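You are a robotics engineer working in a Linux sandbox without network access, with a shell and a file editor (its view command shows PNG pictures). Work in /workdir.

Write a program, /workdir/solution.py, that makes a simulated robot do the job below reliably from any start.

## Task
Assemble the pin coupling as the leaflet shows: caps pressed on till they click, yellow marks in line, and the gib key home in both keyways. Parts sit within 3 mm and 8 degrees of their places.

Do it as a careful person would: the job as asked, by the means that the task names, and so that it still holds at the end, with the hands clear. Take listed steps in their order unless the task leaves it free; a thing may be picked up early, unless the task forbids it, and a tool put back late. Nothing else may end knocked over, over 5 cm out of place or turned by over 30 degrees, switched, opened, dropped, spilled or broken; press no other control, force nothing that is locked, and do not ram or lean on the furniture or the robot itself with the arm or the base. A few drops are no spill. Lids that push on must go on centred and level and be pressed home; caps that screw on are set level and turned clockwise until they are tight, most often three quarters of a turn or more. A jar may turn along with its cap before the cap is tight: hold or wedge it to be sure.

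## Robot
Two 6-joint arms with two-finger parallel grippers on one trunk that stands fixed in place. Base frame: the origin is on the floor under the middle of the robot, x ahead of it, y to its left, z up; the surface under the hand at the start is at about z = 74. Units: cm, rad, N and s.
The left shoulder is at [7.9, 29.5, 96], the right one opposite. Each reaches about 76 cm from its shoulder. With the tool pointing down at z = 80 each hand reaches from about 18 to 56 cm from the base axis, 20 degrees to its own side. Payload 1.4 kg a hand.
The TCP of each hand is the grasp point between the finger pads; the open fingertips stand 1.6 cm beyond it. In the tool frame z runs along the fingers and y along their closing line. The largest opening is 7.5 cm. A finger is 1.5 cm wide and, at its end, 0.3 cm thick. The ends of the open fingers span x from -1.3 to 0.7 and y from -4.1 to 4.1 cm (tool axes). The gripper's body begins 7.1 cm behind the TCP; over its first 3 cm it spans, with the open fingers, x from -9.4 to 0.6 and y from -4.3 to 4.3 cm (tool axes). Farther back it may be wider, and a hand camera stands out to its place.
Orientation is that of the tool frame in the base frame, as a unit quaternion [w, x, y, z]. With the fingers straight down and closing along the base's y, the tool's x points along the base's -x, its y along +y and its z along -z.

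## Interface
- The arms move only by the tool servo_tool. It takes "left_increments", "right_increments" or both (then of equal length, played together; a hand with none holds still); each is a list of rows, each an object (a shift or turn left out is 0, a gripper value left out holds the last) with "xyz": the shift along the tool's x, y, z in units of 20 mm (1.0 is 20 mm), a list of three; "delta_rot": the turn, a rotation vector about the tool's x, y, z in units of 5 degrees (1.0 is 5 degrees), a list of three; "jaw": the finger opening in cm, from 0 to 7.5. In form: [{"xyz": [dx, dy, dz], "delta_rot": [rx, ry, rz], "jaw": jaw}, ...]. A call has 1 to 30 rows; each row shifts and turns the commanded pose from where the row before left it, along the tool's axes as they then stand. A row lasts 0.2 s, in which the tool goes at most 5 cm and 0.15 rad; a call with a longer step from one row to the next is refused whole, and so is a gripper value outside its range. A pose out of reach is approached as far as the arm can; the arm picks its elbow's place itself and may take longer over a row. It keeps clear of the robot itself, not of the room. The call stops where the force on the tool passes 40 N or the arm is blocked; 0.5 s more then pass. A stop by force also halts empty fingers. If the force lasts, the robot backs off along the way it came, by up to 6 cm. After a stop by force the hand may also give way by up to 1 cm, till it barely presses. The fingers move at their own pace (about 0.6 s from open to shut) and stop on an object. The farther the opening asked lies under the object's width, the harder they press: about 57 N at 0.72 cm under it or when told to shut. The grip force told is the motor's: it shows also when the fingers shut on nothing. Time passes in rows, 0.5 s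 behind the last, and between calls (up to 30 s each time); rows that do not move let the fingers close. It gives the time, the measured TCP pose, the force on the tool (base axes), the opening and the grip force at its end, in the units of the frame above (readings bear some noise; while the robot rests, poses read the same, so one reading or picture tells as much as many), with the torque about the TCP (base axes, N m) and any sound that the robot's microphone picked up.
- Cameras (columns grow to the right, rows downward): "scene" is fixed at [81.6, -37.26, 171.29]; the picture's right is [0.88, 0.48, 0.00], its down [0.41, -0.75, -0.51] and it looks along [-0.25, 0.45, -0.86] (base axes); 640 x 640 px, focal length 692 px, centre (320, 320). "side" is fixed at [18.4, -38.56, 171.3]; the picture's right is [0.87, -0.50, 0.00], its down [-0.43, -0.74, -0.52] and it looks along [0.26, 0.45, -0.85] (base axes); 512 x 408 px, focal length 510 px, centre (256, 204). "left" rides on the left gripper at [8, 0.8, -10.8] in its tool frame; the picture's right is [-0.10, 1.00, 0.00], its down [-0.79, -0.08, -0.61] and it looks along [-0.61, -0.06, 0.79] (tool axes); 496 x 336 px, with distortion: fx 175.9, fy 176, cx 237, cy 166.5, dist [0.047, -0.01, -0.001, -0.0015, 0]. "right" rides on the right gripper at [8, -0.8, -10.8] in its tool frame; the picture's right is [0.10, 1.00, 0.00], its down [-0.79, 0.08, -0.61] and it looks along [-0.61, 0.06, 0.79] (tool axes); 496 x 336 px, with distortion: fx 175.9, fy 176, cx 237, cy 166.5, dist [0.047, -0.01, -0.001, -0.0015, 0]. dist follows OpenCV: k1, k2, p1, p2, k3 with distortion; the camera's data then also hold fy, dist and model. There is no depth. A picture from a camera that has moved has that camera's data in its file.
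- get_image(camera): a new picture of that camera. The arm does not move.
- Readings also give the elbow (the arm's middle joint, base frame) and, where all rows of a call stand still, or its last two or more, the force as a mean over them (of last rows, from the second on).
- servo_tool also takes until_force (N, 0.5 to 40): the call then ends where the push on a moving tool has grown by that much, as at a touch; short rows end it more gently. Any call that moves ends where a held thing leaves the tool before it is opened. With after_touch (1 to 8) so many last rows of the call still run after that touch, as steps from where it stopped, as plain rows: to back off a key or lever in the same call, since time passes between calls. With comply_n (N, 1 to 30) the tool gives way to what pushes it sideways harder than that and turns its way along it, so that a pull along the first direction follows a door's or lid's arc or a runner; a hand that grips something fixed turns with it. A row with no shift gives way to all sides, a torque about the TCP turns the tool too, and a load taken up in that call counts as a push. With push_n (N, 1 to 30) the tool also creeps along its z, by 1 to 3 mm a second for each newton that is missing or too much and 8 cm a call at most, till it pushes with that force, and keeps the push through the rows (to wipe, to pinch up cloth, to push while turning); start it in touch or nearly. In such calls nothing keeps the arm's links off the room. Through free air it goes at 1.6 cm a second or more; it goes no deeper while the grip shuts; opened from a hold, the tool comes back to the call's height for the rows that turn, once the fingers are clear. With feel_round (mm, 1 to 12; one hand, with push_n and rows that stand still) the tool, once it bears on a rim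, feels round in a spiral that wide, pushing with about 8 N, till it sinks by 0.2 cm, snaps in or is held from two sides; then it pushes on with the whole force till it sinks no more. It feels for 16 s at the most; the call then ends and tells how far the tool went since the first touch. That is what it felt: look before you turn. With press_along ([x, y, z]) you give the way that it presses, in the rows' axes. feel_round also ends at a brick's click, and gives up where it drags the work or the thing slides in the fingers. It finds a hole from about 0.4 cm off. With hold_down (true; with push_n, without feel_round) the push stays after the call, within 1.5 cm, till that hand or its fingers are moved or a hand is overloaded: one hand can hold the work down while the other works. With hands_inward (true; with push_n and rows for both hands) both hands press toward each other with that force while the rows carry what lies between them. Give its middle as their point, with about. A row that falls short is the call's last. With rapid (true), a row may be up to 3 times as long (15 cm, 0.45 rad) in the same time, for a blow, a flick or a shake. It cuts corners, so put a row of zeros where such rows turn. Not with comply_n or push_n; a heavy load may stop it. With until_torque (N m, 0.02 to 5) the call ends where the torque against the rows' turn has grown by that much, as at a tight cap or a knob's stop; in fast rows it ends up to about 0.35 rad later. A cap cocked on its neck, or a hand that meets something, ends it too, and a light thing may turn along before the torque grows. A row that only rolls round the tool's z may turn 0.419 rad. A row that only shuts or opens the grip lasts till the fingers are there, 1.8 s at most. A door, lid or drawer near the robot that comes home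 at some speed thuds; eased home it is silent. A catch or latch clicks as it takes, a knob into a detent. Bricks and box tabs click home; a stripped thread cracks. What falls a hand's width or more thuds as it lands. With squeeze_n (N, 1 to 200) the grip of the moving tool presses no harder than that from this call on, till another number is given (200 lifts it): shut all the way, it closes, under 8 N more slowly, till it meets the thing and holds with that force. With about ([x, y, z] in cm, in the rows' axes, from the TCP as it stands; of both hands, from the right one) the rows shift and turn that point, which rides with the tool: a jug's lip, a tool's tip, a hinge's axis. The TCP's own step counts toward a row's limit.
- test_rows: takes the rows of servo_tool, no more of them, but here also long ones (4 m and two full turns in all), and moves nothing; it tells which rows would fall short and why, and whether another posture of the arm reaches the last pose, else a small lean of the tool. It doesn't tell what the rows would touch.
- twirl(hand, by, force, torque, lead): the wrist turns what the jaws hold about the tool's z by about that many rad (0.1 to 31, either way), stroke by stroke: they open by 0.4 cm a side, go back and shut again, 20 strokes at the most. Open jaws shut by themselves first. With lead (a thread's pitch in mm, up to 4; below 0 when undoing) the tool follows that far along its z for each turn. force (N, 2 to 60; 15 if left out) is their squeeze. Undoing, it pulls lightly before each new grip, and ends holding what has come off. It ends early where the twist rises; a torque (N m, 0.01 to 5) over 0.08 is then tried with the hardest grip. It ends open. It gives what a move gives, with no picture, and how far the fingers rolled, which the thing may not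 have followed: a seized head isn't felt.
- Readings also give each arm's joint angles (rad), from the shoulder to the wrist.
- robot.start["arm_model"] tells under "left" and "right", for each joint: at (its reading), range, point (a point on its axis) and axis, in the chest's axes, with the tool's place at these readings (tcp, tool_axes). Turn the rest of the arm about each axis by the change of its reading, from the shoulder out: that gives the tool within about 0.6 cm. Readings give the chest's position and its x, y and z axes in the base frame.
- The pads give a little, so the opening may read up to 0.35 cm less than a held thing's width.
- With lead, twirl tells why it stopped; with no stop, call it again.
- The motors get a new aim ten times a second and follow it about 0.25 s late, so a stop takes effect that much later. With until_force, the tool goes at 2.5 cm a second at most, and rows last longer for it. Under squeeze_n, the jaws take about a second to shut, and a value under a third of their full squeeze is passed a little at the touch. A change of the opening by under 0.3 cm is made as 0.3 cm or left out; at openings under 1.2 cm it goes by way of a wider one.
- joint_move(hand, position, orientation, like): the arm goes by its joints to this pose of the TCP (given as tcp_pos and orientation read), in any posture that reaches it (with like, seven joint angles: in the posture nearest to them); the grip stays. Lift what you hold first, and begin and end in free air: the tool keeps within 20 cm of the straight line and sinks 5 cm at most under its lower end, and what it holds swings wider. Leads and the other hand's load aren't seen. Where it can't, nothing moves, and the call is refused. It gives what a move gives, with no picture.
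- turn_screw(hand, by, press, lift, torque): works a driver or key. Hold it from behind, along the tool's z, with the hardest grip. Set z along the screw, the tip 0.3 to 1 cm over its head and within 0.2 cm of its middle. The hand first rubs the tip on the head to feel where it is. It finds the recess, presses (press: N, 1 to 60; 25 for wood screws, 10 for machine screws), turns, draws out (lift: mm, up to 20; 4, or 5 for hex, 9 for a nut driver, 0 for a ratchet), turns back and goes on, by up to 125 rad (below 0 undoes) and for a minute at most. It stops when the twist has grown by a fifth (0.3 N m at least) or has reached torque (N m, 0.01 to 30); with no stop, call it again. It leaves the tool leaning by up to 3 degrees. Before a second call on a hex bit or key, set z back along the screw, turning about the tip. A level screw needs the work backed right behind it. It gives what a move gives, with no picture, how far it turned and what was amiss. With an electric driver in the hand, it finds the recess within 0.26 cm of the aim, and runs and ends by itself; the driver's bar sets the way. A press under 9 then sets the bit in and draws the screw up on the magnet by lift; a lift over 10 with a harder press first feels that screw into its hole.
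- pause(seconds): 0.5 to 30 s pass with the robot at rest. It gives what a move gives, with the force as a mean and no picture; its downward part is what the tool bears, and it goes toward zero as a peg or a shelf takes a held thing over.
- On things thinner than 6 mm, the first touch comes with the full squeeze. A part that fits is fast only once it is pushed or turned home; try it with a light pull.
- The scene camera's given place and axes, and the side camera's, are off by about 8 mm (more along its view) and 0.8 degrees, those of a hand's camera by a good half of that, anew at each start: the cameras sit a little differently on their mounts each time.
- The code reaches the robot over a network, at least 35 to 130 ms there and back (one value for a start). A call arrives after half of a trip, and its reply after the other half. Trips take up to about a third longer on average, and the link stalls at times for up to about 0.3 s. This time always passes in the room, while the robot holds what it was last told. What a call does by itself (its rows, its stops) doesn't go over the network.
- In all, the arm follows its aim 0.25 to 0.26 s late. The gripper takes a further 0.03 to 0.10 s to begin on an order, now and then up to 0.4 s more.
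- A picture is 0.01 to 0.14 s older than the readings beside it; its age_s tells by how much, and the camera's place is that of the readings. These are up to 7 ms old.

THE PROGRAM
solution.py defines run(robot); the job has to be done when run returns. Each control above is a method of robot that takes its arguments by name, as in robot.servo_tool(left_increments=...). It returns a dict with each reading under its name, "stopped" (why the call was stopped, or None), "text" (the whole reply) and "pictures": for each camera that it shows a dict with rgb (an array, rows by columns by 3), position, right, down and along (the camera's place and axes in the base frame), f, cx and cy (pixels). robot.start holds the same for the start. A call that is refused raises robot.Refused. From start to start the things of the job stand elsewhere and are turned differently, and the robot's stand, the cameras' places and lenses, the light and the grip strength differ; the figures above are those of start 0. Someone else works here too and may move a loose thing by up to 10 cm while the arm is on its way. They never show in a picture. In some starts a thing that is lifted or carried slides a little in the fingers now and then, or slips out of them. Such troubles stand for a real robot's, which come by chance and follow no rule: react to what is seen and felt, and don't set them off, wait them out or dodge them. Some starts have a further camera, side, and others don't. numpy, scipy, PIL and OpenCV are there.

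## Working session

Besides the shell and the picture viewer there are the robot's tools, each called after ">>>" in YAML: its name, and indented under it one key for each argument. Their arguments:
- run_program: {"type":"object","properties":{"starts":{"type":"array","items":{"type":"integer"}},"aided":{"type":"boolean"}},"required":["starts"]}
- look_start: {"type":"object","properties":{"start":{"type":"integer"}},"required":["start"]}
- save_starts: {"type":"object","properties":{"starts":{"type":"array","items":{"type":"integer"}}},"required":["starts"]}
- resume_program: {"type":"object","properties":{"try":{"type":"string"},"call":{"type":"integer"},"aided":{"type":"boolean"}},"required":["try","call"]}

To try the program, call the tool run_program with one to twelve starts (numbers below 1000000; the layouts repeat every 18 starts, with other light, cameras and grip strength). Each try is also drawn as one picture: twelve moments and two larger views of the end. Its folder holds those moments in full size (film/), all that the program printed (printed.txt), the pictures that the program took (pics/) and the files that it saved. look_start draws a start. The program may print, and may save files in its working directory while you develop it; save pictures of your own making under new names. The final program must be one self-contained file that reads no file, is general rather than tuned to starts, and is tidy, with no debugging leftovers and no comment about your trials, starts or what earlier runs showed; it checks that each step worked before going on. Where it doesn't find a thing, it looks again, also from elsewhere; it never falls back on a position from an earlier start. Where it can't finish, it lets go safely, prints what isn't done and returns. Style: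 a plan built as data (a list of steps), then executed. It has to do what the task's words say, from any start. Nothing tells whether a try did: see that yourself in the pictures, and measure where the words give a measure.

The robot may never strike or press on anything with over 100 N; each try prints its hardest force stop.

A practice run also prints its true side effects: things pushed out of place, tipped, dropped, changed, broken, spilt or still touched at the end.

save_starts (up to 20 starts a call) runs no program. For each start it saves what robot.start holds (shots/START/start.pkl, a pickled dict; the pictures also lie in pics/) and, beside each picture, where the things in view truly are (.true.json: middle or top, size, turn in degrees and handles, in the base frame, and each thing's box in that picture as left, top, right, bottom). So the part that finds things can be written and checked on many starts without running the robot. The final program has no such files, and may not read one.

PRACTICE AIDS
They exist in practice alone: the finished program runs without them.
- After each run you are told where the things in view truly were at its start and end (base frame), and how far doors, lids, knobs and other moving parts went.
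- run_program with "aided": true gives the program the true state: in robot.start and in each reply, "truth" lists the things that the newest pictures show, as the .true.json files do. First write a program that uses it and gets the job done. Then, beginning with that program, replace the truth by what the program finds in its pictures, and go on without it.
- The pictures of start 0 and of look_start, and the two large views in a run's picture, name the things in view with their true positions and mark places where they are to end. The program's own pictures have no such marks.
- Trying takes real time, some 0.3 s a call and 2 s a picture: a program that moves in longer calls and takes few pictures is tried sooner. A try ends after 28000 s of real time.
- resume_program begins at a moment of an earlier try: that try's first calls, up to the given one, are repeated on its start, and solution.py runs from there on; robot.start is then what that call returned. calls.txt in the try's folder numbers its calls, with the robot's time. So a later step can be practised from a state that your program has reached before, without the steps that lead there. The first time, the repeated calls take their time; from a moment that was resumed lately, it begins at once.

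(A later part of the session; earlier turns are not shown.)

```bash
cd /workdir && ls p && wc -l p/*.py && cat p/88_work.py
```

```text
00_head.py
10_geo.py
20_kin.py
30_shape.py
40_parts.py
50_view.py
60_belief.py
70_scene.py
72_search.py
74_room.py
76_grips.py
80_motion.py
84_lookout.py
88_work.py
90_plan.py
    20 p/00_head.py
   101 p/10_geo.py
    78 p/20_kin.py
   198 p/30_shape.py
   200 p/40_parts.py
   264 p/50_view.py
   249 p/60_belief.py
   180 p/70_scene.py
   490 p/72_search.py
   127 p/74_room.py
   253 p/76_grips.py
   150 p/80_motion.py
   197 p/84_lookout.py
   349 p/88_work.py
    55 p/90_plan.py
  2911 total


# ---------------------------------------------------------------- taking parts and putting them in

LINED_UP = 0.1        # how far beside its seat a part may stand before it is pushed in
HOME = 0.25           # and how far from its place when it is in
PRESS_FORCE = 12.0
TRIES = 16


def centred(hold, grip):
    """A part's pose in the tool frame once the pads have squared and centred it."""
    R = turn(np.cross(grip[:3, 2], unit(grip[:3, 2] * (Y if hold.endwise else 1 - Y)))) @ grip[:3, :3]
    if hold in KEY.holds:
        face = R[:, abs(R[1]).argmax()]
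        R = turn(np.cross(face, np.sign(face[1]) * Y)) @ R
    return pose(carry(grip, hold.pinch) * (1, 0, 1) - R @ hold.pinch, R)


def offset(thing, seat):
    """Where a part's foot stands in a seat's frame."""
    return carry(inv(seat.T), thing.T[:3, 3])


def turn_in(thing, seat):
    return azimuth((inv(seat.T) @ thing.T)[:3, 0])


def has_caught(thing, seat):
    return is_upright(thing.T) and -0.8 < offset(thing, seat)[2] < seat.bite and norm(offset(thing, seat)[:2]) < 0.9


def is_aligned(thing, seat):
    return not thing.kind.keyed or abs(turn_in(thing, seat)) < rad(6)


class Worker:
    def __init__(self, robot):
        self.scene = Scene(robot)
        self.motion = Motion(robot, self.scene)
        self.lookout = Lookout(self.scene, self.motion)
        self.attempt = None     # the hand at work and the pose that it is to go to

    # ---- taking

    def reach_for(self, thing, stance):
        """Brings the open fingers round a part, looking at it on the way."""
        hand, motion = stance.hand, self.motion

        def tool(height=0.0):
            return steadied(hand, shifted(stance.tool(thing.T), height * Z), Z)

        self.attempt = hand, tool()
        motion.travel(hand, hover_of(hand, tool(), stance.lift), tool(), max(stance.opening, stance.grip.hold.width + 2))
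        self.lookout.confirm(hand, thing, 0.6 if is_upright(thing.T) else 0.25)
        motion.line(hand, hover_of(hand, tool(), stance.lift - 0.6), jaw=stance.opening)
        self.lookout.confirm(hand, thing)
        motion.lower(hand, tool(0.3), TOUCH_FORCE + 6, step=0.5)
        hand.idle = hand.force
        for share in (1.0, 0.8, 0.7, 0.7):
            self.scene.look(hand.name, thing)
            miss = (tool() - hand.T)[:3, 3] * (1, 1, not hand.bears())
            if norm(miss[:2]) < 0.2 and abs(miss[2]) < 0.12:
                break
            motion.line(hand, pose(hand.T[:3, 3] + share * miss, tool()[:3, :3]), until_force=TOUCH_FORCE + 6)
        spare = fingertips(tool()) - carry(thing.T, thing.kind.shape.corners)[:, 2].min()
        if 0 < spare < 0.2 and not thing.depth and not hand.bears():
            motion.lower(hand, tool(-0.8), TOUCH_FORCE - 2, step=0.15)
        return norm((hand.T - tool())[:3, 3]) < 0.6

    def grasp(self, thing, stance):
        hand, hold, kind = stance.hand, stance.grip.hold, thing.kind
        if self.reach_for(thing, stance):
            hand.idle = hand.force
            self.motion.jaw(hand, 0, squeeze_n=kind.squeeze)
        if not -kind.give < hand.width - hold.width < 0.12:
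            self.motion.jaw(hand, stance.opening)
            self.motion.rise(hand, 1.0, stance.lift)
            thing.checked = False
            if thing.depth:
                self.scene.lose(thing)
            raise Trouble(f"the fingers missed the {kind.name}")
        thing.rebase(stance.variant)
        slip = (0.08, 1.5) if is_upright(thing.T) else (0.15, 4.0)
        spin = 0.5 + deg(math.sqrt(thing.doubt(hand)[5, 5])) * (kind is not KEY)
        thing.reset(centred(hold, inv(hand.T) @ thing.T), spread_of(0.02, 0.02, 0.02, 0.3, 0.3, spin), hand)
        hand.held, hand.hold, thing.state = thing, hold, "held"
        hand.allow_slip(*slip, 0.05 + 0.05 * hold.width)

    def lift(self, thing, stance):
        """Lifts a gripped part. If it binds in its rack and takes that along, both are set down again."""
        hand, start, racks = stance.hand, stance.hand.T, self.scene.racks_under(thing) if thing.depth else []
        self.motion.rise(hand, thing.depth + 0.4, thing.depth + 2, thing.T[:3, 2] if thing.depth else Z)
        for rack in racks:
            rack.loosen(level_spread(rack.T, 0.15, 0.8, 0, 0))
        view = self.scene.look(hand.name, thing)
        if any(rack not in view.seen or view.seen[rack].rate < SURE_RATE for rack in racks):
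            self.motion.lower(hand, shifted(start, -0.3 * Z), TOUCH_FORCE + 6)
            self.scene.lose(thing, racks)
            hand.held = None
            self.motion.jaw(hand, stance.opening)
            self.motion.rise(hand, 1.0, stance.lift)
            raise Trouble(f"the {thing.kind.name} binds in its rack")

    # ---- putting in

    def observe(self, hand, seat, thing):
        """Looks at a part and its seat with the hand's own camera and, at a seat with a rim, with the other's."""
        if hand.held:
            hand.allow_slip(0.015, 0.3)
        stack = [seat.parent] + self.scene.on(seat.parent) * (seat.parent.kind is PIN) if seat.parent else []
        return [self.scene.look(watcher.name, *stack, thing) for watcher in [hand] + [self.motion.other(hand)] * bool(seat.rims)]

    def line_up(self, hand, seat, tool, rim):
        """Comes down to just over a rim, looking after each step."""
        for height in [1.0] * bool(norm(offset(hand.held, seat)[:2]) > 0.4) + [0.55, 0.5, 0.45]:
            self.motion.line(hand, tool(rim + height), until_force=TOUCH_FORCE + 6)
            self.observe(hand, seat, hand.held)
            if height < 1 and norm(offset(hand.held, seat)[:2]) < LINED_UP:
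                break

    def push(self, hand, seat, force, **options):
        self.motion.press(hand, force, seat.T[:3, 2], **options)
        hand.allow_slip(0.05, 1)
        self.observe(hand, seat, hand.held)

    def insert(self, hand, seat, tool, feel):
        """Lowers the held part into a seat, feeling round on a rim if asked to. Returns whether it has caught."""
        thing, last_rim = hand.held, min(seat.rims, default=0.0)
        for rim in seat.rims:
            self.line_up(hand, seat, tool, rim)
        hand.idle = hand.force
        if seat.parent in self.scene.all(BASE, PIN, UPPER):
            self.scene.begun = [(thing.kind, seat)]
        for force in (TOUCH_FORCE, TOUCH_FORCE + 5):
            self.motion.lower(hand, tool(-1.0), force, up=seat.over(1)[:3, 3] - seat.T[:3, 3])
            hand.allow_slip(0.05, 1)
            self.observe(hand, seat, thing)
            height = (thing.T - seat.T)[2, 3]
            if height < max(seat.bite, HOME) or abs(height - last_rim) < 0.15:
                break
        if seat.rims and height > seat.bite - 0.15 * seat.clicks and (feel or height < last_rim - 0.15):
            self.push(hand, seat, PRESS_FORCE, feel_round=3)
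        return has_caught(thing, seat) or not seat.rims

    def press_home(self, hand, seat):
        """Presses the held part on if it needs that."""
        for more in (0, 5) if seat.force or (seat.rims and offset(hand.held, seat)[2] > HOME / 2) else ():
            self.push(hand, seat, max(seat.force, PRESS_FORCE) + more)
            if self.motion.clicked if seat.clicks else offset(hand.held, seat)[2] < HOME / 2:
                break

    def stance_at(self, hand, seat):
        """How a hand can have its part in a seat or, failing that, deep enough to let go of it."""
        grip, most = Grip(hand.hold, hand.held.local), seat.bite - 0.1 if seat.rims else 1.0
        for care, short in [(care, 0.0) for care in CARES] + [(CARES[-1], most / 2), (CARES[-1], most)]:
            stance = Planner(self.scene, hand.held, care).put(hand, grip, seat, short)
            if stance:
                return stance
        raise Trouble(f"no room to put the {hand.held.kind.name} in as it is held")

    def put(self, hand, seat):
        """Takes the held part to a seat and leaves it there."""
        thing, motion, pushes = hand.held, self.motion, 0

        def tool(height):
            return steadied(hand, seat.over(height) @ stance.variant @ inv(thing.local), thing.local[:3, 3])

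        for _ in range(5):
            stance = self.stance_at(hand, seat)
            self.attempt = hand, tool(0)
            motion.travel(hand, hover_of(hand, tool(0), stance.lift), tool(0))
            if seat.rims:
                self.lookout.watch(hand, tool(min(seat.rims)), tool(0))
            self.observe(hand, seat, thing)
            if norm(twist_of(inv(stance.grip.local) @ thing.local) * (1, 1, 1, 3, 3, 0)) > 0.5:
                continue
            if self.insert(hand, seat, tool, feel=pushes > 0):
                if TILTS[0] - rad(4) < tilt_of(hand.T) < STEEPEST:
                    self.press_home(hand, seat)
                return self.let_go(hand, seat, stance)
            height, pushes = offset(thing, seat)[2], pushes + 1
            motion.rise(hand, seat.depth + 0.4 - height, max(stance.lift - height, 1.0))
            hand.allow_slip(0.05, 1, 0.1)
            if pushes == 2:
                self.scene.shunned.append(self.attempt)
            elif pushes > 2:
                break
        raise Trouble(f"the {thing.kind.name} doesn't go in")

    def let_go(self, hand, seat, stance):
        """Opens the fingers, lifts them clear and looks whether the part has stayed."""
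        thing, place = hand.held, seat.turned(turn_in(hand.held, seat))
        if not seat.rims:
            place.local = shifted(place.local, (thing.T - place.T)[:3, 3] * (1, 1, 0))
        if seat.lean:
            self.motion.line(hand, place.leant(0.85).over(0.15) @ inv(thing.local), partly=True, until_force=TOUCH_FORCE + 6)
        hand.held, thing.state = None, "loose"
        self.settle(thing, place.leant())
        if seat.parent in self.scene.all(*RACKS):
            seat.parent.loosen(level_spread(seat.parent.T, 0.1, 0.5, 0, 0))
        if seat.parent in self.scene.all(PIN):
            seat.parent.loosen(spread_of(0.01, 0.01, 0, PIN.wobble, PIN.wobble, 0))
        self.motion.jaw(hand, stance.opening)
        self.motion.rise(hand, 1.0, stance.lift)
        thing.checked = place.T[2, 2] > 0.99
        if thing.checked and not self.has_stayed(hand, thing, place):
            self.scene.lose(thing)
            raise Trouble(f"the {thing.kind.name} hasn't stayed in its place")
        if thing.checked and thing.kind is SHAFT:
            self.lookout.find_keyway(thing)

    def settle(self, thing, place):
        """Takes a part to be at rest in a place."""
        room = deg(place.lean) / 6
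        spread = level_spread(place.T, 0.03 * (1 + room) if place.rims else 0.5, 2 + room, thing.kind.wobble + room, 0.12)
        thing.reset(place.local, spread, place.parent)
        thing.depth = place.depth

    def has_stayed(self, hand, thing, place):
        """Whether a part shows in its place from two sides."""
        own, *others = views = self.observe(hand, place, thing)
        merit = self.judge(views, thing, place)
        if merit > CLEAR_MERIT and all(Search(self.scene, [view], thing).worth()[0] > GOOD_MERIT for view in others):
            return True
        for viewer in islice(self.lookout.circle(thing, thing.middle, azimuth(thing.middle - own.eye)), 2):
            merit = self.judge([self.scene.look(viewer.name, thing)], thing, place)
            if merit > CLEAR_MERIT:
                break
        return merit > DOUBTFUL_MERIT

    def judge(self, views, thing, place):
        """How well some pictures bear out a part in its place, or else leaning, higher up or turned; it is taken to be there."""
        search = Search(self.scene, views, thing)
        merit = search.worth()[0]
        others = place.leanings() + (place.heights() if merit < SURE_MERIT else [])
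        others += [place.turned(quarter * math.pi / 2) for quarter in (1, 2, 3) if thing.kind.mark]
        rival, other = search.best_of(thing.kind, others)
        if rival > max(merit + 0.15, CLEAR_MERIT):
            self.settle(thing, other)
            return rival
        return merit

    def set_down(self, hand):
        """Stands or lays the held part where there is room for it."""
        planner, grip = Planner(self.scene, hand.held), Grip(hand.hold, hand.held.local)
        on_table = [place for place in planner.stands(anyhow=True) if not place.rims]
        for places, short in ((planner.stands(), 0.0), (planner.beds(), 0.0), (on_table + planner.beds(), 1.0)):
            for place in places:
                stance = planner.put(hand, grip, place, short)
                if stance and self.scene.failures(hand, stance.tool(place.T)) < 0.5:
                    return self.put(hand, place)
        raise GiveUp(f"no place for the {hand.held.kind.name}")

    # ---- whole steps

    def choose(self, kind, seat):
        """A loose part of a kind and its route to a seat. One that lies goes first, while there is most room."""
        scene = self.scene
        self.lookout.check(kind)

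        def rank(choice):
            care, thing = choice
            return scene.doubts(thing), care == CARES[-1], is_upright(thing.T), -care, norm(thing.middle - seat.T[:3, 3])

        for care, thing in sorted(product(CARES, [thing for thing in scene.all(kind) if thing.state == "loose"]), key=rank):
            if not thing.turn_known and is_upright(thing.T):
                self.lookout.find_keyway(thing)
            route = Planner(self.scene, thing, care).route(seat)
            if route.pick:
                return thing, route
        return None, None

    def bring(self, thing, route):
        self.grasp(thing, route.pick)
        self.lift(thing, route.pick)
        self.put(route.pick.hand, route.seat)

    def press_again(self, thing, seat):
        """Grips a part that has caught in its seat anew, with the soft wrist right over it, and presses it on.
        A cap is gripped high, so that the buffer takes none of the push."""
        def drawback(pick):
            return pick.cost + 5 * overhang(pick.tool(thing.T)) - 20 * seat.clicks * fingertips(pick.tool(thing.T))

        planner = Planner(self.scene, thing, 0.5)
        picks = sorted(planner.picks(thing.T, thing.depth), key=drawback)
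        stance = next((pick for pick in picks if planner.put(pick.hand, pick.grip, seat)), None)
        if not stance:
            raise Trouble(f"no room to press the {thing.kind.name} on")
        self.grasp(thing, stance)
        self.scene.shunned.append(self.attempt)
        self.press_home(stance.hand, replace(seat, force=max(seat.force, PRESS_FORCE)))
        self.let_go(stance.hand, seat, replace(stance, lift=max(stance.lift, seat.depth + 1.2)))

    def free_hands(self):
        for hand in self.scene.hands.values():
            if hand.held:
                self.set_down(hand)

    def fit_part(self, kind, seat):
        """Brings a part of a kind home in a seat and returns it."""
        self.motion.clicked, presses, swings = False, 0, [0.0, 0.5, -0.5]
        self.scene.shunned, self.scene.begun, self.scene.empty = [], [], []
        for _ in range(TRIES):
            try:
                self.attempt = None
                self.free_hands()
                self.lookout.seek_lost()
                thing = next((thing for thing in self.scene.all(kind) if has_caught(thing, seat)), None)
                if thing and not thing.turn_known:
                    self.lookout.find_keyway(thing)
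                if thing and is_aligned(thing, seat):
                    if norm(offset(thing, seat)) < HOME and (not seat.clicks or self.motion.clicked or presses > 7):
                        thing.state = "seated"
                        thing.attach(seat.parent)
                        return thing
                    presses += 1
                    self.press_again(thing, seat)
                    continue
                thing, route = self.choose(kind, seat)
                if thing and (self.scene.doubts(thing) + len(swings) < 5 or not swings):
                    self.bring(thing, route)
                elif swings:
                    self.lookout.survey(swings.pop(0))
                else:
                    raise GiveUp(f"no {kind.name} can be found or reached")
            except GiveUp:
                raise
            except Exception as trouble:
                print(trouble)
                self.scene.shunned += [self.attempt] * bool(self.attempt)
        raise GiveUp(f"the {kind.name} could not be put in")

    def stand_down(self):
        """Lets go of what is held, over the table if there is no better place, and draws both hands back."""
        for action in (self.free_hands, self.free_hands, self.lay_down, self.motion.park_both):
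            try:
                action()
            except (Trouble, GiveUp) as trouble:
                print(trouble)

    def lay_down(self):
        for hand in self.scene.hands.values():
            if hand.held:
                self.motion.lower(hand, shifted(hand.T, (TABLE - fingertips(hand.T)) * Z), TOUCH_FORCE, step=0.5)
                self.scene.forget(hand.held)
                hand.held = None
                self.motion.jaw(hand, hand.width + 1.5)
                self.motion.rise(hand, 4.0, 6.0)
```

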